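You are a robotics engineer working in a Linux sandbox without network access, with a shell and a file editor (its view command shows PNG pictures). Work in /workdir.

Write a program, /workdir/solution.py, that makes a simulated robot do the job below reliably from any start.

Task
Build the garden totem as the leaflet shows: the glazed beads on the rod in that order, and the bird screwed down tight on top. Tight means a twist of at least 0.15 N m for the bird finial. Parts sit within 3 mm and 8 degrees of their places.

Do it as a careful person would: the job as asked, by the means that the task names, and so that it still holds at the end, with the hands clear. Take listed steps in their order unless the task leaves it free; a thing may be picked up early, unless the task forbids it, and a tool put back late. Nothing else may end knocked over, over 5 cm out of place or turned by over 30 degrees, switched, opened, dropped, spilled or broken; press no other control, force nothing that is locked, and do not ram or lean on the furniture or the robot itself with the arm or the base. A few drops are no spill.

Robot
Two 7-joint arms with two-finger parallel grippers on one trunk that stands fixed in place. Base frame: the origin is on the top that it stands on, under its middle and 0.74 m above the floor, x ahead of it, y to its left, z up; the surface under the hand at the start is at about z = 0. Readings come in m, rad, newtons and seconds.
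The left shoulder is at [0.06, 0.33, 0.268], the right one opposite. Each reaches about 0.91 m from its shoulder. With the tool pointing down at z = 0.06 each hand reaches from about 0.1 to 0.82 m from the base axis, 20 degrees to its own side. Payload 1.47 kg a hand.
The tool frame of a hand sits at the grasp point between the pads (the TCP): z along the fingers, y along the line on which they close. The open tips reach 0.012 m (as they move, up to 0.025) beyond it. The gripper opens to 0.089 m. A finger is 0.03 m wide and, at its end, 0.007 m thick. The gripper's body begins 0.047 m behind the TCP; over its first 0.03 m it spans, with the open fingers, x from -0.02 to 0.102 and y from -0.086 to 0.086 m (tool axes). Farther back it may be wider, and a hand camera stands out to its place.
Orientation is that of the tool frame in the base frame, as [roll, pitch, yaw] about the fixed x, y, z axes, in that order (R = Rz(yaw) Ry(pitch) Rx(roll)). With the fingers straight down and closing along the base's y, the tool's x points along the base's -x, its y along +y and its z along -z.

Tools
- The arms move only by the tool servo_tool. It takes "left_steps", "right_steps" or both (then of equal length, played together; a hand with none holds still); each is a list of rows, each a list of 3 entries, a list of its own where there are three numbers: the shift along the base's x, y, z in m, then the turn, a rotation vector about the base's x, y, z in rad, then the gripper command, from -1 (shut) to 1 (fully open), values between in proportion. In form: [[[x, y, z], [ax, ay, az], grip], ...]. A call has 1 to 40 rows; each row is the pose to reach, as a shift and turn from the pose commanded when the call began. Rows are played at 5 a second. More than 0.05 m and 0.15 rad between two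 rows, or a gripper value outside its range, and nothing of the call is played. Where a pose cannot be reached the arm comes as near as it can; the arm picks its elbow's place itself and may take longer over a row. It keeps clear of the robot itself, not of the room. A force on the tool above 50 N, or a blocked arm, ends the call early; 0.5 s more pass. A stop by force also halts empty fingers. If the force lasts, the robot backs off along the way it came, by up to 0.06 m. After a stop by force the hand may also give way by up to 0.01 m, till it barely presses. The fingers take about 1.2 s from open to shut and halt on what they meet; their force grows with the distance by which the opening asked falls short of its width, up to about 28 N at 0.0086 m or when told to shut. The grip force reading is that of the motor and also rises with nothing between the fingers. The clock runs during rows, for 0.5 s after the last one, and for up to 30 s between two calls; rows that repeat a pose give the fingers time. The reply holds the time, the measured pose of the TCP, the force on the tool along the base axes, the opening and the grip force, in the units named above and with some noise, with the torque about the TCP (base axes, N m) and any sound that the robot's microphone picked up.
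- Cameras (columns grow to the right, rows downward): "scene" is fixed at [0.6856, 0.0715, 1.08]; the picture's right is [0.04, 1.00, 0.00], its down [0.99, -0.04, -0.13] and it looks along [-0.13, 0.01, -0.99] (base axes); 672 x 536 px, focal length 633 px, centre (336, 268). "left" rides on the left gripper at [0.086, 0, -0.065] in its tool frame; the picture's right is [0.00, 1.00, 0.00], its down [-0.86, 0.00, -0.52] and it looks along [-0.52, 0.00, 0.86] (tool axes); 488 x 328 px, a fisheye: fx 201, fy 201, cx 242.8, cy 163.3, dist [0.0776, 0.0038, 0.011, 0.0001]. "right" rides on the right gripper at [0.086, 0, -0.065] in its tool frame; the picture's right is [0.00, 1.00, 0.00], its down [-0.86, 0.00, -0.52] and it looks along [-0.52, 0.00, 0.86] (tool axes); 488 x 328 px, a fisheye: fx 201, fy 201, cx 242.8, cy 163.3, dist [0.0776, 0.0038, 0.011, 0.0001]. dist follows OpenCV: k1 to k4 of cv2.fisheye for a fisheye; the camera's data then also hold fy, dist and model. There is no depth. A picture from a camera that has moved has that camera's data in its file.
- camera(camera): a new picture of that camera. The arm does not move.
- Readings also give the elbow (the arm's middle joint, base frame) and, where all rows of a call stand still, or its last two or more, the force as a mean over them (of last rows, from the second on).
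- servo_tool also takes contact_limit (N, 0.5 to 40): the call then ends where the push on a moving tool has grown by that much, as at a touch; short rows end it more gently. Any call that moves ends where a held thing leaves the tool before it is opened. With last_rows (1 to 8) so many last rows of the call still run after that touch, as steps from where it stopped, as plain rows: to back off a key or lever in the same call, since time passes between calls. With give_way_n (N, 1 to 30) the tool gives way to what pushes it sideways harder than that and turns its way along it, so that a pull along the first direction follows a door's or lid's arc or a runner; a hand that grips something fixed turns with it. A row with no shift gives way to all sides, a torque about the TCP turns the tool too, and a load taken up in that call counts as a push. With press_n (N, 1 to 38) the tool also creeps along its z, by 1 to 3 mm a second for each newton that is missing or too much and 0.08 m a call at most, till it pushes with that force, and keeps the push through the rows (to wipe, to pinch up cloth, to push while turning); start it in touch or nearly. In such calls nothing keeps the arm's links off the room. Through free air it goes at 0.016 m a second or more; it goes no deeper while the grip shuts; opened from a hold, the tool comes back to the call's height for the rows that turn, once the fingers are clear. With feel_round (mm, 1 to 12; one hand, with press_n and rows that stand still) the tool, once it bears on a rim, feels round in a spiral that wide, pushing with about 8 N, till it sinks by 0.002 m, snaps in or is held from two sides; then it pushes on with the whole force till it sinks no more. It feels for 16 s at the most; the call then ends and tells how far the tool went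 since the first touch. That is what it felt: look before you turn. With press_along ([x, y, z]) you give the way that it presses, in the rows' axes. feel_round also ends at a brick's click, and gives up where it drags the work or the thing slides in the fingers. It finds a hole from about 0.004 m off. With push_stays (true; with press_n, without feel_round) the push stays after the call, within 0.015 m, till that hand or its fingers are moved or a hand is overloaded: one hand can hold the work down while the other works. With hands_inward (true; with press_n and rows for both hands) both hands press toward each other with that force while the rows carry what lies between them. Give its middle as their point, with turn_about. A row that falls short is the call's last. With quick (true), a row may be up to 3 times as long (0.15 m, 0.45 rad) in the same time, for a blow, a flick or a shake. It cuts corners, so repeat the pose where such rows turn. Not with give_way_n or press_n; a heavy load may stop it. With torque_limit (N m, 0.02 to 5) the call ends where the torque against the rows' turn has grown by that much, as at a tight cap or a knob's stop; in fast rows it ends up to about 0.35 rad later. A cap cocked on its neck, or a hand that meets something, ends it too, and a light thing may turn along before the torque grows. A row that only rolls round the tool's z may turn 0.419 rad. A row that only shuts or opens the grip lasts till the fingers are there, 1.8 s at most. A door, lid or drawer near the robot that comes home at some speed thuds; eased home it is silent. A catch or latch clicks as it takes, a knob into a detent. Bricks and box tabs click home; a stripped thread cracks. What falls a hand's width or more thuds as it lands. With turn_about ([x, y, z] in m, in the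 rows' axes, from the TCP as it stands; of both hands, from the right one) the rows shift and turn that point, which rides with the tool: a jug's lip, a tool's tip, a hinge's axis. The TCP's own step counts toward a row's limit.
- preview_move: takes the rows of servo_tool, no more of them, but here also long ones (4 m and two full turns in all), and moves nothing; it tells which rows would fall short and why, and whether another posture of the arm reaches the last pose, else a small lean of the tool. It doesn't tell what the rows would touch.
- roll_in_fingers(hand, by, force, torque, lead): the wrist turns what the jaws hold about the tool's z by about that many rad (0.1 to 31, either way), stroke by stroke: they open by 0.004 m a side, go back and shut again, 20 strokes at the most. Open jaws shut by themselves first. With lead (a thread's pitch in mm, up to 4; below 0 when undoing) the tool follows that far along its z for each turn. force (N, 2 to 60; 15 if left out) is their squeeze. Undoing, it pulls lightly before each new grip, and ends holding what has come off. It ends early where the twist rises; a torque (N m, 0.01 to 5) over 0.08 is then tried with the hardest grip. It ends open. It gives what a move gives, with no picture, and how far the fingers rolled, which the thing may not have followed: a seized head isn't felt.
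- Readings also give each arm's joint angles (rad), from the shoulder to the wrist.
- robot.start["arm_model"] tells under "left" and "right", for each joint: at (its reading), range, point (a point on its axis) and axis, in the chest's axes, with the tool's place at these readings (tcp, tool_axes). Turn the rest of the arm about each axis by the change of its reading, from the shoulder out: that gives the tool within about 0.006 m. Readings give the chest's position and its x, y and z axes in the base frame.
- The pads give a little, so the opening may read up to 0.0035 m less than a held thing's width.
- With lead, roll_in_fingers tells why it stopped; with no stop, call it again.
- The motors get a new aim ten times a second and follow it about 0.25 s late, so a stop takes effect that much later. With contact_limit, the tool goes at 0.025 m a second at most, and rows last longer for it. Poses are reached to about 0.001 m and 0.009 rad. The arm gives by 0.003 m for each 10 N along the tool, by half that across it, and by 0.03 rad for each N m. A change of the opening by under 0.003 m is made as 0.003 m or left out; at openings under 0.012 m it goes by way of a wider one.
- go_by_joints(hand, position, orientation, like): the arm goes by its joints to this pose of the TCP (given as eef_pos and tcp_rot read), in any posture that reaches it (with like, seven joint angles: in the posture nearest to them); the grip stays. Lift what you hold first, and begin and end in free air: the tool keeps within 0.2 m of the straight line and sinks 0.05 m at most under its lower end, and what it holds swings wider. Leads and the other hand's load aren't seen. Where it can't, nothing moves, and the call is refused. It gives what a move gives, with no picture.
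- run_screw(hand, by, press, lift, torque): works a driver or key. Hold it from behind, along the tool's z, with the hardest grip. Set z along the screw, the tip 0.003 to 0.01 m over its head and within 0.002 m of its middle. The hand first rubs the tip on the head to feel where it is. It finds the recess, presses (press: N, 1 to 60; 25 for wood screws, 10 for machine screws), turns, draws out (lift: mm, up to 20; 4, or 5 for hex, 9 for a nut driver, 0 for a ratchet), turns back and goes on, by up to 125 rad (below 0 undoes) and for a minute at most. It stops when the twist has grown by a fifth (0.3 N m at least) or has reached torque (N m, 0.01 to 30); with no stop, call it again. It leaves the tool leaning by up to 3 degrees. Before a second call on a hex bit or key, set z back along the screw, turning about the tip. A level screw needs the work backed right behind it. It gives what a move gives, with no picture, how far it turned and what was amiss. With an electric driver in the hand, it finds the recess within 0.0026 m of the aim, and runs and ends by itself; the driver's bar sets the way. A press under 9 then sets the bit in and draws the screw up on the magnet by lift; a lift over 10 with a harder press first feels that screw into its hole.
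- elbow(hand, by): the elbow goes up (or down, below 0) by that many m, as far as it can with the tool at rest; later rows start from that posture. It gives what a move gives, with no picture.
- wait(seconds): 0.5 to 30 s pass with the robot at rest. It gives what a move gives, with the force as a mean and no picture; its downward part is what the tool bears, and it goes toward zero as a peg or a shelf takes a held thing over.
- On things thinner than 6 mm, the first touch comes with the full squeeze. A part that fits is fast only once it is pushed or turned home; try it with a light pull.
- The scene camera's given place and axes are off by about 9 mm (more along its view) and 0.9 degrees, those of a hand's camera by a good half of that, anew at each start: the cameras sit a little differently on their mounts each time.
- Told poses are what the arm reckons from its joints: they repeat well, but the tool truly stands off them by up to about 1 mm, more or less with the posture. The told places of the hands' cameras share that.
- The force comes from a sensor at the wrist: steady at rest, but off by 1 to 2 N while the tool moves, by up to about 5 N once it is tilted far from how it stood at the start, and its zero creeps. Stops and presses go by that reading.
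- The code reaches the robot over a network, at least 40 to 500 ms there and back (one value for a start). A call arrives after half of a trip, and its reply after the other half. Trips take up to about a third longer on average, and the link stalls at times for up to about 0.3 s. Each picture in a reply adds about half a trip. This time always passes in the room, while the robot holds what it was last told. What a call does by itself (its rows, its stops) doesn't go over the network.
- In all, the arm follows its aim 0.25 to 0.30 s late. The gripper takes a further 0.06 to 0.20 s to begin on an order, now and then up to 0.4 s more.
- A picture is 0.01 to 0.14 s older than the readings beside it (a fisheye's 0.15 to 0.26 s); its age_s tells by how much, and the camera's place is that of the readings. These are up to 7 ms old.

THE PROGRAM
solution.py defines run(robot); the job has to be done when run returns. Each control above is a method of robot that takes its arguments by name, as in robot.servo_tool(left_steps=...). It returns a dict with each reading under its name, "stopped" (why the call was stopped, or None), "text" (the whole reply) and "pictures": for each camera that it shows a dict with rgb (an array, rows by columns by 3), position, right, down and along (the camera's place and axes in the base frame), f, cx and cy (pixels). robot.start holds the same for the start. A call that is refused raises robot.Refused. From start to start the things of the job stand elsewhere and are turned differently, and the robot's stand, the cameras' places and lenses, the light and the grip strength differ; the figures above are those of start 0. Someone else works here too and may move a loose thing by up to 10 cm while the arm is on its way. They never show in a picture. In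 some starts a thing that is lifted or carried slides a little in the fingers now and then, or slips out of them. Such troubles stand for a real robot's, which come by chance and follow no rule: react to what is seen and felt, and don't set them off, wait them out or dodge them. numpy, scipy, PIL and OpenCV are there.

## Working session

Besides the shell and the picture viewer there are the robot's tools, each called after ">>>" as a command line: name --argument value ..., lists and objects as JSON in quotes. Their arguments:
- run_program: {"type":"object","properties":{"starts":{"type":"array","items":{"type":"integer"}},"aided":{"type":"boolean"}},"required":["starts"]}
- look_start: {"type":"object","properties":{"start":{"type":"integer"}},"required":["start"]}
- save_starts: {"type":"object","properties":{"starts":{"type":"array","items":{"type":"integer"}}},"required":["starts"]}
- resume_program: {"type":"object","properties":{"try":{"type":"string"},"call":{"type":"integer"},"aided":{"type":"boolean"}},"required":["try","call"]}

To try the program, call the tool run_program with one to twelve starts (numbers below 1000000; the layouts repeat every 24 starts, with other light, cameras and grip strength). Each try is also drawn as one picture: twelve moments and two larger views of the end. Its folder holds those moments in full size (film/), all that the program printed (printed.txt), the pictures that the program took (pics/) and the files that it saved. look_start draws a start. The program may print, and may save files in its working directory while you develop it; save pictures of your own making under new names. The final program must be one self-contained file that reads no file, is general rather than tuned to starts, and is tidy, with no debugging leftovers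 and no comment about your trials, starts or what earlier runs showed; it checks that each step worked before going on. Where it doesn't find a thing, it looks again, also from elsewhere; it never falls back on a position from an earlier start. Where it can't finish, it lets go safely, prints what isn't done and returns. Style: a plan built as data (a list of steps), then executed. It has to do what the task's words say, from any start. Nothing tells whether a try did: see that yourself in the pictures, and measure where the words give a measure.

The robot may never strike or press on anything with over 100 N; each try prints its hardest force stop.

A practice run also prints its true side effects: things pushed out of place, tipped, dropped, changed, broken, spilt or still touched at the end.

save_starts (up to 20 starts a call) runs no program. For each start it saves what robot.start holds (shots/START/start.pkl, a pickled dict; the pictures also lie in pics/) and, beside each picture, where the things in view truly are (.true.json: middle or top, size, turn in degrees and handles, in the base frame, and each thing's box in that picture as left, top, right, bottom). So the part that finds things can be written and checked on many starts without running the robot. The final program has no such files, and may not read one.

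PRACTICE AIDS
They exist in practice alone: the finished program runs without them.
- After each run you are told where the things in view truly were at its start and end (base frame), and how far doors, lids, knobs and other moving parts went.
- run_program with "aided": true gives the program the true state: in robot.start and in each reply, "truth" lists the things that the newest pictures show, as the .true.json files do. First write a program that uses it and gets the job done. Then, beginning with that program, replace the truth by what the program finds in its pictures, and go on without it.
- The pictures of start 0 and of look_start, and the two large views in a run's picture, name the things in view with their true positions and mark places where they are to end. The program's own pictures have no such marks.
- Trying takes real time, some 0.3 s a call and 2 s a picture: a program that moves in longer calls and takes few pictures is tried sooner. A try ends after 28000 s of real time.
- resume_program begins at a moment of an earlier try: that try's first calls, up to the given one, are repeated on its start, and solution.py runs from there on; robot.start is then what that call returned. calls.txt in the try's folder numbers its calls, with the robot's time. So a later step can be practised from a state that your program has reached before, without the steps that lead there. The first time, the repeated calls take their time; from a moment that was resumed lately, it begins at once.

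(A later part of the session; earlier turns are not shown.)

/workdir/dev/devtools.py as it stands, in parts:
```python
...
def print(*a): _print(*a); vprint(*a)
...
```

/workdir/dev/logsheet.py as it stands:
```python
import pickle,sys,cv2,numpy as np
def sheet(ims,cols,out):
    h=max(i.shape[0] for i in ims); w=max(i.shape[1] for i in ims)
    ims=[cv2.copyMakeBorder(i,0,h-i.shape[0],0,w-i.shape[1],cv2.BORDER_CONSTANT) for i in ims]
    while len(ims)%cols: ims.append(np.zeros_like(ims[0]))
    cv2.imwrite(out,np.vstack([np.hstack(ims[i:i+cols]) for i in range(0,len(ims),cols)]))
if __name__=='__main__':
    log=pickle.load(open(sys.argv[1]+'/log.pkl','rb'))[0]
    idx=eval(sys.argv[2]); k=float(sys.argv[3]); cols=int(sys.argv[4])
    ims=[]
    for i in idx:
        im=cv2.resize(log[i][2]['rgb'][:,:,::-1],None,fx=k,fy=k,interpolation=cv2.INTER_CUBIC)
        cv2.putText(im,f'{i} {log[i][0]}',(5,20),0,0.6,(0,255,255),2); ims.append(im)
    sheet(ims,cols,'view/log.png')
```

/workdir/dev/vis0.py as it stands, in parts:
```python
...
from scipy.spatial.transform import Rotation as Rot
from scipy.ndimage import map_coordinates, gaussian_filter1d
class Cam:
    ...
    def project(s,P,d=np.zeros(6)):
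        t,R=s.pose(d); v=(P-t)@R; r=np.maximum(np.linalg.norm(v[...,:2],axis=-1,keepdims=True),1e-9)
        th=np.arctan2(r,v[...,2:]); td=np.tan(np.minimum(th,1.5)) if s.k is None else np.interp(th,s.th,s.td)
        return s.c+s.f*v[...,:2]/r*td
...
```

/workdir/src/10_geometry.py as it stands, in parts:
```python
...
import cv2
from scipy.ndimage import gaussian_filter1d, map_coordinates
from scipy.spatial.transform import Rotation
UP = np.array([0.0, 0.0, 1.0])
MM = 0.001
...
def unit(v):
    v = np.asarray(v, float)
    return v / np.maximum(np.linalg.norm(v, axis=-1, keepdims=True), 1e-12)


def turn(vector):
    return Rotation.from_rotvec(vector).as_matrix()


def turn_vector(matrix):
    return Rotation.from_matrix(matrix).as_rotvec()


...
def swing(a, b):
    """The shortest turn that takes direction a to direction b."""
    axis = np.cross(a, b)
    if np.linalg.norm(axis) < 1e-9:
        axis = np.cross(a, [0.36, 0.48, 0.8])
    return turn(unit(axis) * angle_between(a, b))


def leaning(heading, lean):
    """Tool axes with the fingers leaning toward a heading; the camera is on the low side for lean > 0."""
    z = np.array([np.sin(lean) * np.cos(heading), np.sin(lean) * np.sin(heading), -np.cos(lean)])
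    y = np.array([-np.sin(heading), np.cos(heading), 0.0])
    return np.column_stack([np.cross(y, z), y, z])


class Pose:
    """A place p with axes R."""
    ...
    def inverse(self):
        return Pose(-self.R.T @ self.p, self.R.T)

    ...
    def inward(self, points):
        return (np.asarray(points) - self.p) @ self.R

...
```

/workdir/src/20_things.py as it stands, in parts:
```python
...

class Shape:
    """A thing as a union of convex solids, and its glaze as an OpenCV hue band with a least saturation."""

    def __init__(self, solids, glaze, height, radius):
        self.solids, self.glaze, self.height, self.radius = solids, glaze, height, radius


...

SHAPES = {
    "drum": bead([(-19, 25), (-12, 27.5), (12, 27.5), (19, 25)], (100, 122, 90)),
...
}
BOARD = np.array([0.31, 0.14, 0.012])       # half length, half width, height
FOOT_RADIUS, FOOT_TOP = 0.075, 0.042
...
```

View /workdir/view/log.png

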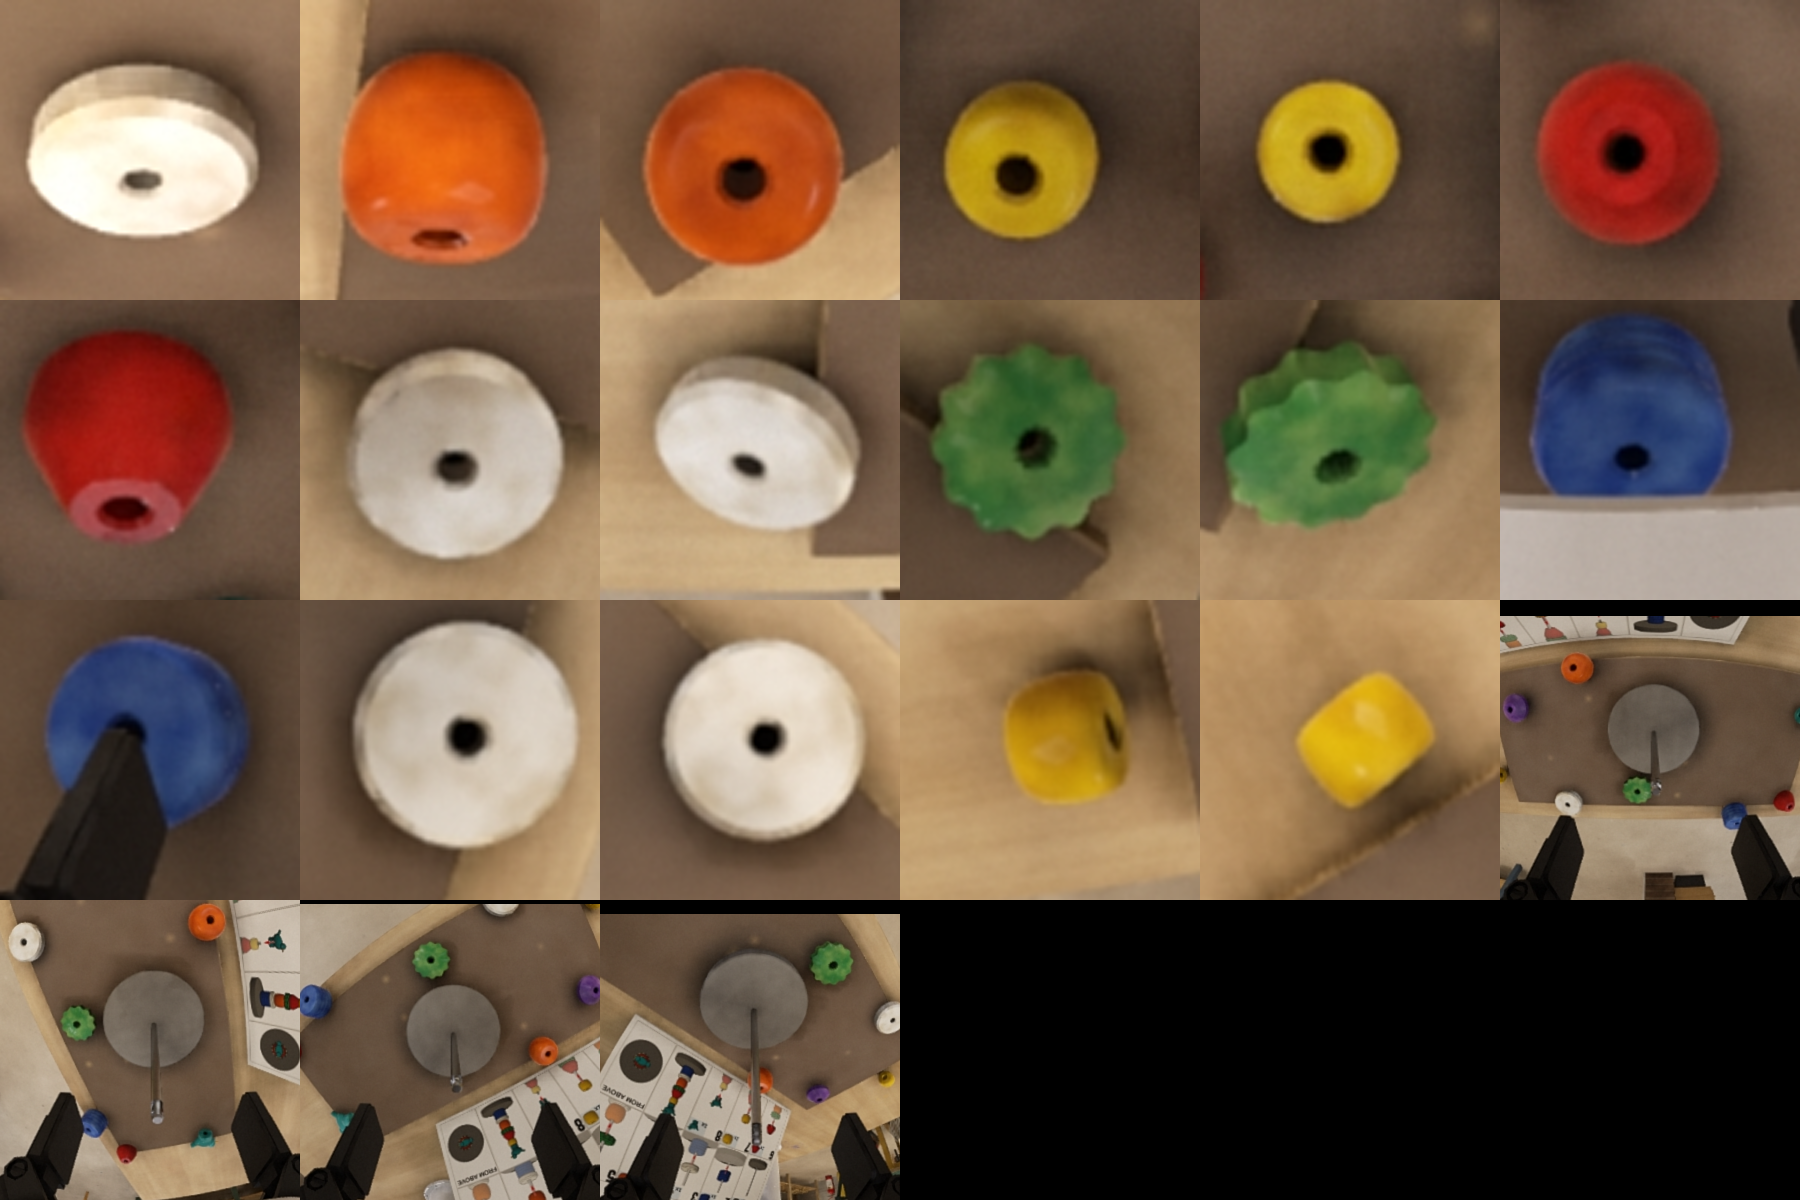

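```bash
cd /workdir; cat > dev/colstats.py <<'E'
import sys,pickle,json,os; sys.path.insert(0,'/workdir/dev')
from vis0 import *
np.set_printoptions(precision=2,suppress=True,linewidth=170)
rows={}
for s in range(40):
    if not os.path.exists(f'/workdir/shots/{s}/start.pkl'): continue
    d=pickle.load(open(f'/workdir/shots/{s}/start.pkl','rb'))
    for c in ['scene','left','right']:
        T={t['name']:t for t in json.load(open(f'/workdir/shots/{s}/pics/000_{c}.true.json'))['things']}
        if 'totem foot' not in T: continue
        cam=Cam(d['pictures'][c]); im=cv2.GaussianBlur(cam.rgb,(0,0),0.7).astype(float)+1
        def col(P):
            px=cam.project(np.array(P)).round().astype(int); ok=(px[:,0]>5)&(px[:,1]>5)&(px[:,0]<im.shape[1]-5)&(px[:,1]<im.shape[0]-5)
            if ok.sum()<3: return None
            v=np.log(im[px[ok,1],px[ok,0]]); return np.median(np.c_[v[:,0]-v[:,2],v[:,1]-(v[:,0]+v[:,2])/2,v[:,1]],0)
        a=np.linspace(0,6.28,24); ring=np.c_[np.cos(a),np.sin(a),0*a]
        f=np.array(T['totem foot']['centre'])*[1,1,0]
        b=col(f+ring*0.105+[0,0,0.012])
        if b is None: continue
        rows.setdefault((c=='scene','board'),[]).append(b)
        ft=col(f+ring*0.05+[0,0,0.042])
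        if ft is not None: rows.setdefault((c=='scene','foot-b'),[]).append(ft-b); rows.setdefault((c=='scene','foot'),[]).append(ft)
        y=np.radians(T['totem ware board']['yaw']) if 'totem ware board' in T else None
        if y is not None:
            e=np.array([np.cos(y),np.sin(y),0]); w=col([f+e*k for k in(-.4,-.38,-.36,-.35,.35,.36,.38,.4)])
            if w is not None: rows.setdefault((c=='scene','wood-b'),[]).append(w-b)
        for n,t in T.items():
            if ('bead' in n or 'bird' in n) and 'box' in t:
                bx=t['box']; cx,cy=(bx[0]+bx[2])/2,(bx[1]+bx[3])/2; r=min(bx[2]-bx[0],bx[3]-bx[1])*0.25
                px=(np.array([cx,cy])+ring[:,:2]*r).round().astype(int)
                if px.min()<0 or px[:,0].max()>=im.shape[1] or px[:,1].max()>=im.shape[0]: continue
                v=np.log(im[px[:,1],px[:,0]]); v=np.median(np.c_[v[:,0]-v[:,2],v[:,1]-(v[:,0]+v[:,2])/2,v[:,1]],0)
                if 'disc' in n or 'barrel' in n or 'ball' in n: rows.setdefault((c=='scene',n+'-b'),[]).append(v-b)
                h=cv2.cvtColor(cam.rgb[px[:,1],px[:,0]][None],cv2.COLOR_RGB2HSV)[0].astype(float); h[:,0]=(h[:,0]+20)%180-20
                rows.setdefault((c=='scene',n+' hsv'),[]).append(np.median(h,0))
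for k in sorted(rows,key=lambda k:(k[1],k[0])):
    v=np.array(rows[k]); print(k[1][:22].ljust(22),'S' if k[0] else 'H',len(v),*[np.nanpercentile(v[:,i],[4,50,96]) for i in range(3)])
E
python3 dev/colstats.py
```

```text
ball bead hsv          H 76 [ 9. 10. 11.] [191.5  227.25 235.5 ] [128.5 164.  206. ]
ball bead hsv          S 39 [ 9. 10. 10.] [205.88 225.5  239.48] [154.04 181.   211.62]
ball bead-b            H 76 [0.82 1.67 1.96] [-0.    0.16  0.23] [-0.46 -0.24  0.14]
ball bead-b            S 39 [1.17 1.59 2.04] [0.01 0.14 0.27] [-0.27  0.01  0.17]
barrel bead hsv        H 71 [19.9 22.  24. ] [197.9 224.5 241.1] [132.5 170.  236.5]
barrel bead hsv        S 39 [20.52 22.   24.  ] [206.12 221.   232.24] [166.56 197.   233.4 ]
barrel bead-b          H 71 [0.99 1.5  2.05] [0.49 0.72 0.95] [0.17 0.42 0.75]
barrel bead-b          S 39 [1.18 1.47 1.77] [0.61 0.73 0.84] [0.47 0.72 0.88]
bird finial hsv        H 68 [83.5 86.5 89. ] [117.18 142.5  159.  ] [ 80.72 109.25 137.98]
bird finial hsv        S 38 [84.24 87.   89.  ] [129.18 152.25 164.52] [ 79.68 102.75 126.62]
board                  H 78 [0.39 0.48 0.58] [-0.01  0.01  0.03] [4.21 4.43 4.63]
board                  S 39 [0.41 0.52 0.64] [-0.01  0.01  0.03] [4.09 4.33 4.48]
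cone bead hsv          H 74 [1. 2. 2.] [206.76 223.5  231.04] [107.28 128.75 168.2 ]
cone bead hsv          S 39 [1. 2. 2.] [219.76 228.   235.48] [108.74 133.   168.4 ]
disc bead hsv          H 69 [14.72 18.   30.  ] [ 9.72 33.5  53.18] [181.46 218.   255.  ]
disc bead hsv          S 38 [14.22 18.   23.78] [17.64 36.5  51.64] [190.96 216.75 246.88]
disc bead-b            H 69 [-0.42 -0.35 -0.28] [-0.    0.01  0.01] [0.69 0.9  1.03]
disc bead-b            S 38 [-0.41 -0.36 -0.33] [-0.    0.    0.02] [0.93 1.   1.11]
fluted bead hsv        H 76 [43. 52. 56.] [104.5 122.  134.5] [109.  132.  158.5]
fluted bead hsv        S 39 [50.   53.5  57.24] [115.82 129.5  135.22] [ 99.52 121.5  142.58]
foot                   H 76 [0.13 0.21 0.31] [-0.01  0.01  0.03] [4.51 4.66 4.84]
foot                   S 39 [0.14 0.23 0.33] [-0.01  0.01  0.03] [4.35 4.55 4.72]
foot-b                 H 76 [-0.3  -0.27 -0.25] [-0.01  0.    0.01] [0.15 0.22 0.34]
foot-b                 S 39 [-0.31 -0.28 -0.25] [-0.01 -0.    0.  ] [0.11 0.23 0.29]
lozenge bead hsv       H 50 [135.96 140.   144.08] [111.78 128.   136.52] [ 86.98 107.   131.66]
lozenge bead hsv       S 30 [137.16 140.25 145.68] [122.08 131.   137.42] [ 87.88 103.75 128.04]
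ribbed drum bead hsv   H 67 [110.82 111.5  113.  ] [105.08 149.5  163.54] [ 80.24 120.   156.92]
ribbed drum bead hsv   S 39 [111. 111. 113.] [ 99.02 147.5  170.6 ] [101.42 126.5  159.66]
wood-b                 H 76 [-0.14 -0.01  0.05] [0.   0.06 0.08] [-1.05  0.66  0.79]
wood-b                 S 39 [-0.46 -0.01  0.04] [-0.01  0.05  0.07] [0.52 0.69 0.88]
```

```bash
cd /workdir; cat > src/30_vision.py <<'E'


# ---------------------------------------------------------------- pictures

class View:
    """One picture. `mount` is a one-element list with the camera's offset from its told place."""

    def __init__(self, picture, mount):
        self.rgb = np.ascontiguousarray(picture["rgb"])
        axes = np.column_stack([picture["right"], picture["down"], picture["along"]])
        self.told = Pose(picture["position"], Rotation.from_matrix(axes).as_matrix())
        self.mount = mount
        self.focal = np.array([picture["f"], picture.get("fy", picture["f"])])
        self.centre = np.array([picture["cx"], picture["cy"]])
        self.fisheye = picture.get("model") == "fisheye"
        self.angles = np.linspace(0, 1.5, 1500)
        self.radii = (self.angles * np.polyval(np.r_[picture["dist"][::-1], 1], self.angles ** 2)
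                      if self.fisheye else np.tan(self.angles))
        smooth = cv2.GaussianBlur(self.rgb, (0, 0), 0.7)
        self.hsv = cv2.cvtColor(smooth, cv2.COLOR_RGB2HSV)
        logs = np.log(smooth.astype(np.float32) + 1)
        self.light = logs[..., 1]
        self.green = self.light - (logs[..., 0] + logs[..., 2]) / 2
        warmth = logs[..., 0] - logs[..., 2]
        brown = warmth[(warmth > 0.33) & (warmth < 0.8) & (np.abs(self.green) < 0.12) & (self.hsv[..., 2] > 60)]
        self.warmth = warmth - (np.median(brown) if len(brown) > 500 else 0.5)
        self.masks = {}

    @property
    def pose(self):
        return self.told @ self.mount[0]

    def rays(self, pixels):
        """Directions of pixels in the camera's own axes."""
        flat = (pixels - self.centre) / self.focal
        angle = np.interp(np.linalg.norm(flat, axis=-1, keepdims=True), self.radii, self.angles)
        return np.concatenate([unit(flat) * np.sin(angle), np.cos(angle)], -1)

    def pixels_of_rays(self, rays):
        angle = np.arctan2(np.linalg.norm(rays[..., :2], axis=-1, keepdims=True), rays[..., 2:])
        return self.centre + self.focal * unit(rays[..., :2]) * np.interp(angle, self.angles, self.radii)

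    def pixels(self, points):
        return self.pixels_of_rays(self.pose.inward(points))

    def on_level(self, pixels, z):
        """Where the pixels' rays meet the height z."""
        pose = self.pose
        rays = self.rays(pixels) @ pose.R.T
        return pose.p + rays * (z - pose.p[2]) / np.minimum(rays[..., 2:], -1e-3)

    def shows(self, pixels, border=4):
        """Which pixels lie in the picture, off the lens's dark rim and the gripper's body."""
        height, width = self.rgb.shape[:2]
        inside = ((pixels > border) & (pixels < [width - 1 - border, height - 1 - border])).all(-1)
        if self.fisheye:
            inside &= (np.linalg.norm(pixels - self.centre, axis=-1) < 0.46 * width) & (pixels[..., 1] < 0.89 * height)
        return inside

    def sample(self, image, pixels, order=1):
        return map_coordinates(image, [pixels[..., 1], pixels[..., 0]], order=order, mode="nearest", output=float)

    def mask(self, glaze):
        """Pixels of a glaze: a hue band and least saturation, or for None, anything greyer than the bench."""
        if glaze not in self.masks:
            hue, saturation, value = np.moveaxis(self.hsv, -1, 0)
            if glaze is None:
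                found = (self.warmth < -0.14) & (self.warmth > -0.7) & (np.abs(self.green) < 0.1) & (value > 48)
            else:
                low, high, least = glaze
                found = ((hue.astype(int) - low) % 180 <= (high - low) % 180) & (saturation > least) & (value > 30)
            self.masks[glaze] = found.astype(np.uint8)
        return self.masks[glaze]


# ---------------------------------------------------------------- fitting a shape's outline

def outline(view, shape, pose, spacing=2.5):
    """The shape's outline in a view: rays and outward normals in camera axes, and the solid that each touches."""
    local = view.pose.inverse() @ pose
    frame = swing(UP, unit(local.p))
    hulls = []
    for solid in shape.solids:
        points = local.outward(solid.points) @ frame
        flat = (points[:, :2] / np.maximum(points[:, 2:], 1e-3)).astype(np.float32)
        corners = cv2.convexHull(flat)[:, 0].astype(float)
        sides = np.roll(corners, -1, 0) - corners
        hulls.append((corners, sides, unit(sides[:, ::-1] * [1, -1])))
    rays, normals, owners = [], [], []
    for k, (corners, sides, outward) in enumerate(hulls):
        way = np.r_[0, np.cumsum(np.linalg.norm(sides, axis=1))]
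        count = int(np.clip(way[-1] * view.focal[0] / spacing, 16, 120))
        at = (np.arange(count) + 0.5) * way[-1] / count
        side = np.searchsorted(way, at) - 1
        flat = corners[side] + unit(sides[side]) * (at - way[side])[:, None]
        free = np.ones(count, bool)
        for j, (other, _, facing) in enumerate(hulls):
            if j != k:
                free &= ((flat[:, None] - other) * facing).sum(-1).max(1) > 1.5 / view.focal[0]
        flat, facing = flat[free], outward[side][free]
        rays.append(unit(np.c_[flat, np.ones(len(flat))]) @ frame.T)
        normals.append(unit(np.c_[facing, -(facing * flat).sum(1)]) @ frame.T)
        owners.append(np.full(len(flat), k))
    return np.vstack(rays), np.vstack(normals), np.concatenate(owners)


class Edges:
    """The edge found in a view along a shape's expected outline, as planes through the camera."""

    def __init__(self, view, shape, pose, search, held=False):
        rays, normals, owners = outline(view, shape, pose)
        pixels = view.pixels_of_rays(rays)
        across = unit(view.pixels_of_rays(rays + 1e-3 * normals) - pixels)
        offsets = np.arange(-search - 2.5, search + 2.6, 0.5)
        glazed = view.sample(view.mask(shape.glaze), pixels[:, None] + across[:, None] * offsets[:, None])
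        windows = np.lib.stride_tricks.sliding_window_view(glazed, 11, axis=1)
        step = windows[..., :5].mean(-1) - windows[..., 6:].mean(-1)
        best = np.argmax(step - 0.15 * (offsets[5:-5] / search) ** 2, axis=1)
        found = pixels + across * offsets[5:-5][best, None]
        fine = np.arange(-3, 3.01, 0.25)
        for _ in range(2):
            line = found[:, None] + across[:, None] * fine[:, None]
            colours = np.stack([view.sample(view.rgb[..., k], line) for k in range(3)], -1)
            outside = colours[:, -3:].mean(1)
            contrast = colours[:, :3].mean(1) - outside
            share = ((colours - outside[:, None]) * contrast[:, None]).sum(-1) / ((contrast ** 2).sum(1) + 1)[:, None]
            found = found + across * np.clip(np.clip(share, 0, 1).sum(1) * 0.25 - 3.125, -1.2, 1.2)[:, None]
        visible = view.shows(pixels) & view.shows(found)
        if not held:
            visible &= outside.max(1) > 36
        good = visible & (step[np.arange(len(best)), best] > 0.55) & (np.linalg.norm(contrast, axis=1) > 12)
        measured = view.rays(found[good])
        self.view, self.expected, self.visible = view, len(rays), int(visible.sum())
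        self.normals = unit(normals[good] - measured * (normals[good] * measured).sum(1, keepdims=True))
        self.owners = owners[good]

    def misses(self, shape, pose, mount):
        """By how many pixels each found edge lies outside the shape."""
        camera = pose.inverse() @ self.view.told @ mount
        normals = self.normals @ camera.R.T
        reach = np.zeros(len(normals))
        for k, solid in enumerate(shape.solids):
            reach[self.owners == k] = solid.reach(normals[self.owners == k])
        return (normals @ camera.p - reach) * self.view.focal[0] / np.linalg.norm(camera.p)


def nudged(pose, change):
    """A pose shifted along and turned about its own axes."""
    return pose @ Pose(change[:3], turn(change[3:]))


def least_change(misses, spreads, rounds=3, scale=0.5):
    """Robust least squares for a small change whose terms are expected to be about as large as `spreads`."""
    free = np.flatnonzero(spreads)
    change, basis = np.zeros(len(spreads)), np.diag(spreads)[free]
    for _ in range(rounds):
        now = misses(change)
        slopes = np.array([(misses(change + 1e-3 * b) - now) * 1e3 for b in basis])
        weighted = slopes / (1 + (now / scale) ** 2)
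        step = np.linalg.solve(weighted @ slopes.T + np.eye(len(free)), weighted @ now + change[free] / spreads[free])
        change = change - step @ basis
    return change


class Fit:
    """A shape's pose, fitted to its outline in some views. `spreads` tells how free each term of the pose is."""

    def __init__(self, shape, pose, views, spreads, searches=(8, 4, 2.5), held=False):
        self.shape, self.pose = shape, pose
        for search in searches:
            self.edges = [Edges(view, shape, self.pose, search, held) for view in views]
            self.pose = nudged(self.pose, least_change(lambda c: self.misses(nudged(self.pose, c)),
                                                       np.array(spreads), scale=search / 5))
        agreement = 1 / (1 + (self.misses(self.pose) / 0.8) ** 2)
        expected = sum(max(e.visible, 0.6 * e.expected) for e in self.edges)
        self.quality = float(agreement.sum() / expected)

    def misses(self, pose):
        return np.concatenate([e.misses(self.shape, pose, e.view.mount[0]) for e in self.edges])
E
python3 - <<'E'
s=open('/workdir/src/20_things.py').read()
a=s.index('class Shape:'); b=s.index('SHAPES = {')
s=s[:a]+'''class Turned:
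    """A convex solid of revolution about z, from (height, radius) pairs in mm."""

    def __init__(self, rings):
        self.z, self.r = np.array(rings, float).T * MM
        angle = np.linspace(0, 2 * np.pi, 48, endpoint=False)
        self.points = np.vstack([np.c_[r * np.cos(angle), r * np.sin(angle), np.full(48, z)]
                                 for z, r in zip(self.z, self.r)])

    def reach(self, directions):
        sideways = np.hypot(directions[:, 0], directions[:, 1])
        return (np.outer(directions[:, 2], self.z) + np.outer(sideways, self.r)).max(1)


class Ellipsoid:
    """An ellipsoid in the xz plane: middle and half axes in mm, nose-up pitch in degrees."""

    def __init__(self, x, z, pitch, half_axes):
        self.middle = np.array([x, 0, z]) * MM
        self.axes = turn([0, -np.radians(pitch), 0]) @ np.diag(half_axes) * MM
        self.points = self.middle + spread_directions(400) @ self.axes.T

    def reach(self, directions):
        return directions @ self.middle + np.linalg.norm(directions @ self.axes, axis=1)


class Shape:
    """A thing as a union of convex solids, and its glaze as an OpenCV hue band with a least saturation."""

    def __init__(self, solids, glaze):
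        self.solids, self.glaze = solids, glaze
        self.points = np.vstack([solid.points for solid in solids])
        self.height = np.ptp(self.points[:, 2])
        self.radius = np.hypot(self.points[:, 0], self.points[:, 1]).max()

    def depth(self, R):
        """How far the shape reaches below its middle when it is turned by R."""
        return -(self.points @ R[2]).min()


def bead(upper_rings, glaze):
    """A bead that is the same either way up."""
    return Shape([Turned([(-z, r) for z, r in upper_rings[::-1]] + upper_rings)], glaze)


SHAPES = {
    "drum": bead([(12, 27.5), (16, 27), (19, 25)], (100, 122, 70)),
    "disc": bead([(3, 29.5), (6, 29), (8, 28)], None),
    "ball": bead([(4, 24), (10, 23), (15, 20.5), (18, 18), (20, 15)], (5, 14, 160)),
    "fluted": bead([(4, 26), (7, 25.5), (9, 24)], (30, 70, 65)),
    "cone": Shape([Turned([(-16.5, 23), (-14, 24.5), (-10, 25), (-4, 23), (5, 19), (16.5, 12.5)])], (172, 4, 130)),
    "barrel": bead([(3, 18), (8, 17.3), (11, 16), (13, 14)], (17, 30, 165)),
    "lozenge": bead([(2, 25), (9, 19), (17, 11)], (126, 155, 70)),
    "bird": Shape([Turned([(-27, 13.5), (-25.5, 14.5), (-15, 14.5), (-13.5, 13.5)]),
                   Ellipsoid(-0.9, 0.8, 14.4, [23.7, 12.6, 14]),
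                   Ellipsoid(14, 18, 0, [9.3, 9.3, 9.3]),
                   Ellipsoid(-24, 4.5, -30, [13, 6.5, 3.5])], (74, 98, 70)),
}
FOOT = Shape([Turned([(12, 75), (42, 75)])], None)
'''+s[s.index('BOARD = np'):]
open('/workdir/src/20_things.py','w').write(s)
s=open('/workdir/src/10_geometry.py').read()
s=s.replace('''def leaning(''','''def spread_directions(count):
    """Directions spread evenly over the sphere."""
    z = 1 - 2 * (np.arange(count) + 0.5) / count
    angle = np.arange(count) * np.pi * (3 - np.sqrt(5))
    return np.c_[np.sqrt(1 - z * z) * np.cos(angle), np.sqrt(1 - z * z) * np.sin(angle), z]


def leaning(''').replace("import gaussian_filter1d, map_coordinates","import map_coordinates")
open('/workdir/src/10_geometry.py','w').write(s)
E
cat > dev/lib.py <<'E'
import glob,pickle,json,os,sys,time
sys.path.insert(0,'/workdir/dev')
exec(''.join(open(f).read() for f in sorted(glob.glob('/workdir/src/*.py'))))
from logsheet import sheet
np.set_printoptions(precision=2,suppress=True,linewidth=170)
TRUE_NAMES={'ribbed drum bead':'drum','disc bead':'disc','ball bead':'ball','fluted bead':'fluted','cone bead':'cone','barrel bead':'barrel','lozenge bead':'lozenge','bird finial':'bird','totem foot':'foot','totem ware board':'board','garden totem leaflet':'leaflet'}
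def draw(view,shape,pose,edges=None,size=300,r=None):
    rays,_,_=outline(view,shape,pose,1.5); px=view.pixels_of_rays(rays); c=(px.min(0)+px.max(0))/2
    r=r or max(np.ptp(px,axis=0).max()*0.65,20); k=size/(2*r)
    M=np.array([[k,0,size/2-k*c[0]],[0,k,size/2-k*c[1]]])
    im=cv2.warpAffine(view.rgb[:,:,::-1],M,(size,size),flags=cv2.INTER_CUBIC)
    for p in (px-c)*k+size/2: cv2.circle(im,tuple(np.round(p).astype(int).tolist()),0,(255,255,255),1)
    return im
E
cat > dev/bundle.py <<'E'
exec(open('/workdir/dev/lib.py').read())
import scipy.sparse as sp
runs=sys.argv[1:]
mounts={}; items=[]
for run in runs:
    log=pickle.load(open(f'runs/{run}/log.pkl','rb'))[0]
    groups={}
    for tag,c,p,r,T in log:
        if tag and c!='scene':
            m=mounts.setdefault((run,c),[Pose([0,0,0])]); v=View(p,m)
            for n in list(SHAPES)+['foot']:
                P=np.array(T[n]['centre']) if n!='foot' else np.array(T[n]['centre'][:2]+[0.03])
                d=np.linalg.norm(P-v.told.p)
                if d<(0.26 if n!='foot' else 0.4) and v.shows(v.pixels(P),25) and v.pixels(P)[1]<215 and (n==tag or n!='foot'):
                    groups.setdefault((c,n,tuple(T[n]['centre'])),[T[n],[]])[1].append(v)
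    for (c,n,_),(t,vs) in groups.items():
        if len(vs)<2: continue
        sh=SHAPES.get(n,FOOT); P=np.array(t['centre'])
        if n=='foot': hyp=[Pose(P*[1,1,0])]
        elif n=='bird': hyp=[Pose(P,turn([0,0,np.radians(t['yaw'])])@turn([s*np.pi/2,0,0])) for s in(1,-1)]
        elif t['tilt']==0: hyp=[Pose(P)]
        else: hyp=[Pose(P,turn([0,0,a])@turn([np.radians(t['tilt']),0,0])) for a in np.arange(8)*np.pi/4]
        tl=0 if t['tilt']==0 else 0.2
        f=max((Fit(sh,h,vs,[.01,.01,.01,tl,tl,tl*(n=='bird')],(10,6,4)) for h in hyp),key=lambda f:f.quality)
        items.append(dict(key=(run,c),n=n,t=t,vs=vs,pose=f.pose,flat=t['tilt']==0))
print(len(items),'items')
par={n:SHAPES[n].solids[0].r[len(SHAPES[n].solids[0].r)//2*(n!='cone'):]*1e3 for n in SHAPES if n!='bird'}
zs={n:SHAPES[n].solids[0].z[len(SHAPES[n].solids[0].r)//2*(n!='cone'):]*1e3 for n in par}
par['bird']=np.array([14.5,-13.5,-0.9,0.8,14.4,23.7,12.6,14,14,18,9.3,-24,4.5,-30,13,6.5,3.5]); par['foot']=np.array([75.,42,74.5])
def mk(n,p):
    if n=='foot': return Shape([Turned([(12,p[0]),(p[1]-2,p[0]),(p[1],p[2])])],None)
    g=SHAPES[n].glaze
    if n=='bird': return Shape([Turned([(-27,p[0]-1),(-25.5,p[0]),(p[1]-1.5,p[0]),(p[1],p[0]-1)]),Ellipsoid(*p[2:5],p[5:8]),Ellipsoid(p[8],p[9],0,[p[10]]*3),Ellipsoid(*p[11:14],p[14:17])],g)
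    r=list(zip(zs[n],p)); return Shape([Turned(r)],g) if n=='cone' else bead(r,g)
par0={n:p.copy() for n,p in par.items()}
for it,search in enumerate([6,5,4,3,2.5,2.5,2.5,2.5]):
    shp={n:mk(n,p) for n,p in par.items()}; dsh={n:[mk(n,p+0.05*e) for e in np.eye(len(p))] for n,p in par.items()}
    idx={}; N=0; prior=[]; cur=[]
    def add(k,s,c):
        global N; idx[k]=N; N+=len(s); prior.extend(s); cur.extend(c)
    for k,m in mounts.items(): add(k,[4e-3]*3+[.008]*3,np.r_[m[0].p,turn_vector(m[0].R)])
    for n in par: add(n,[1.0]*len(par[n]) if n!='bird' else [2.]*17,par[n]-par0[n])
    for i,I in enumerate(items):
        zt=I['t']['centre'][2] if I['n']!='foot' else 0
        add(i,[.02,.02,.0004]+[1e-5]*3 if I['flat'] else [.02]*3+[.5,.5,.5 if I['n']=='bird' else 1e-5],[0,0,(I['pose'].p[2]-zt)*I['flat'],0,0,0])
    H=np.diag(1/np.array(prior)**2); g=H@np.array(cur); allr=[]
    for i,I in enumerate(items):
        n=I['n']; sh=shp[n]; I['r']=[]
        for v in I['vs']:
            e=Edges(v,sh,I['pose'],search); m=v.mount[0]; r=e.misses(sh,I['pose'],m)
            if len(r)<10: continue
            E6=np.eye(6)*1e-5
            J=[(e.misses(sh,I['pose'],nudged(m,d))-r)/1e-5 for d in E6]+[(e.misses(sh,nudged(I['pose'],d),m)-r)/1e-5 for d in E6]+[(e.misses(s2,I['pose'],m)-r)/0.05 for s2 in dsh[n]]
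            J=np.array(J); cols=np.r_[idx[I['key']]+np.arange(6),idx[i]+np.arange(6),idx[n]+np.arange(len(par[n]))]
            W=J/(1+(r/(search/5))**2)*0.5; H[np.ix_(cols,cols)]+=W@J.T; g[cols]+=W@r; allr.append(r); I['r'].append((round(np.median(r),2),round(np.median(np.abs(r)),2),round(len(r)/e.expected,1)))
    d=-np.linalg.solve(H,g)
    for k,m in mounts.items(): m[0]=nudged(m[0],d[idx[k]:idx[k]+6])
    for i,I in enumerate(items): I['pose']=nudged(I['pose'],d[idx[i]:idx[i]+6])
    if it>=2:
        for n in par: par[n]=par[n]+d[idx[n]:idx[n]+len(par[n])]
    print(it,np.median(np.abs(np.concatenate(allr))))
for k,m in mounts.items(): print(k,m[0].p*1e3,np.degrees(turn_vector(m[0].R)))
for n in par: print(n,zs.get(n,''),par[n])
ims=[]
for I in items:
    P=np.array(I['t']['centre'])*[1,1,I['n']!='foot']
    print(I['key'][0][-7:],I['key'][1][0],I['n'].ljust(8),(I['pose'].p-P)*1e3,'tilt',I['t']['tilt'],round(np.degrees(I['pose'].tilt),1),len(I['r']),np.mean(I['r'],0) if I['r'] else '')
    ims.append(draw(I['vs'][0],shp[I['n']],I['pose'],size=220))
sheet(ims[:48],8,'view/log.png')
pickle.dump({k:(m[0].p,m[0].R) for k,m in mounts.items()},open('dev/mounts.pkl','wb'))
E
time python3 dev/bundle.py 005_start1 005_start7 005_start23
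```

```text
29 items
0 1.7780750877750444
1 1.1323432743257122
2 0.6880683242684457
3 0.34362154388940325
4 0.29275494271922464
5 0.279965725227359
6 0.2767268847813167
7 0.2765453682764913
('005_start1', 'left') [ 5.85 -2.59  9.03] [-0.7   0.21 -0.12]
('005_start1', 'right') [ 1.58 -3.14  3.74] [-0.31  0.1  -0.13]
('005_start7', 'left') [-3.83  2.95  1.74] [-0.23 -0.07  0.04]
('005_start7', 'right') [-3.53  2.69 -4.67] [-0.43 -0.09  0.54]
('005_start23', 'left') [  4.46   1.64 -12.45] [-0.57  0.39 -0.19]
('005_start23', 'right') [ -0.74   0.4  -11.77] [ 0.11 -0.22  0.44]
drum [12. 16. 19.] [27.82 26.59 24.35]
disc [3. 6. 8.] [29.09 28.41 26.33]
ball [ 4. 10. 15. 18. 20.] [23.59 22.61 20.59 18.32 14.95]
fluted [4. 7. 9.] [27.53 26.46 24.29]
cone [-16.5 -14.  -10.   -4.    5.   16.5] [23.26 24.8  24.98 23.19 18.7  12.14]
barrel [ 3.  8. 11. 13.] [17.74 17.   15.71 13.52]
lozenge [ 2.  9. 17.] [25.32 20.   11.57]
bird  [ 14.61 -12.71  -0.08   1.25  12.74  23.66  12.96  13.91  15.68  17.67   9.05 -24.05   5.02 -29.19  11.5    6.58   3.2 ]
foot  [73.85 38.69 72.66]
_start1 l drum     [ 0.41 -0.35  0.42] tilt 0 0.0 9 [0.05 0.23 0.83]
_start1 l fluted   [ 0.47  0.3  -0.32] tilt 23 27.5 10 [0.12 0.79 0.83]
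_start1 l cone     [ 0.35 -0.22 -0.23] tilt 0 0.0 16 [0.03 0.3  0.94]
_start1 l barrel   [ 0.3  -0.29  0.62] tilt 0 0.0 9 [0.06 0.16 1.  ]
_start1 l bird     [-0.34 -0.87  0.54] tilt 96 95.9 13 [0.01 0.28 0.8 ]
_start1 l foot     [ 0.41 -0.51 -0.17] tilt 0 0.0 4 [-0.15  0.28  0.95]
_start1 r disc     [ 0.32 -0.83 -0.24] tilt 0 0.0 7 [-0.09  0.27  0.89]
_start1 r ball     [ 0.01 -0.88  0.01] tilt 0 0.0 5 [0.06 0.32 0.92]
_start1 r lozenge  [ 0.27 -0.8   0.09] tilt 0 0.0 6 [-0.02  0.62  0.98]
_start1 r foot     [ 0.73 -0.83 -0.17] tilt 0 0.0 2 [-0.22  0.33  0.9 ]
_start7 l drum     [-0.06  0.7  -0.07] tilt 20 19.2 6 [-0.15  0.28  0.98]
_start7 l cone     [ 0.59 -0.38 -0.2 ] tilt 0 0.0 6 [-0.08  0.47  0.73]
_start7 l bird     [-0.52 -0.34  0.25] tilt 94 95.0 5 [0.03 0.24 0.92]
_start7 l foot     [ 0.34 -0.35  0.29] tilt 0 0.0 4 [0.04 0.15 0.97]
_start7 r disc     [-0.05  0.6  -0.1 ] tilt 0 0.0 6 [-0.09  0.26  0.7 ]
_start7 r lozenge  [0.55 0.74 0.04] tilt 0 0.0 8 [0.   0.48 0.9 ]
_start7 r fluted   [ 0.   -0.31  0.  ] tilt 0 0.0 2 [-0.17  0.51  0.9 ]
_start7 r barrel   [-0.11  0.98 -0.07] tilt 97 96.7 7 [-0.2   0.23  0.9 ]
_start7 r ball     [ 0.15  0.27 -0.18] tilt 0 0.0 5 [-0.02  0.33  1.  ]
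_start7 r foot     [0.2  0.11 0.11] tilt 0 0.0 3 [0.03 0.19 0.97]
start23 l bird     [1.05 0.2  0.6 ] tilt 110 110.1 6 [-0.15  0.29  0.98]
start23 l drum     [ 0.86 -0.07  0.31] tilt 0 0.0 5 [-0.02  0.23  0.82]
start23 l fluted   [ 0.99  0.13 -0.61] tilt 19 22.6 4 [0.07 0.83 1.  ]
start23 l foot     [ 0.92 -0.37  0.04] tilt 0 0.0 4 [-0.03  0.18  1.  ]
start23 r disc     [ 0.55 -0.68 -0.22] tilt 16 16.2 5 [-0.02  0.18  0.9 ]
start23 r ball     [ 0.9  -0.5  -0.23] tilt 0 0.0 6 [-0.15  0.34  1.  ]
start23 r barrel   [-0.13 -0.19 -1.02] tilt 97 92.6 3 [-0.22  0.32  0.93]
start23 r lozenge  [ 0.54 -0.7   0.09] tilt 0 0.0 6 [0.06 0.49 0.98]
start23 r foot     [ 1.44 -1.22 -0.17] tilt 0 0.0 2 [-0.23  0.31  1.  ]
real	0m13.055s
user	0m12.169s
sys	0m0.969s
```

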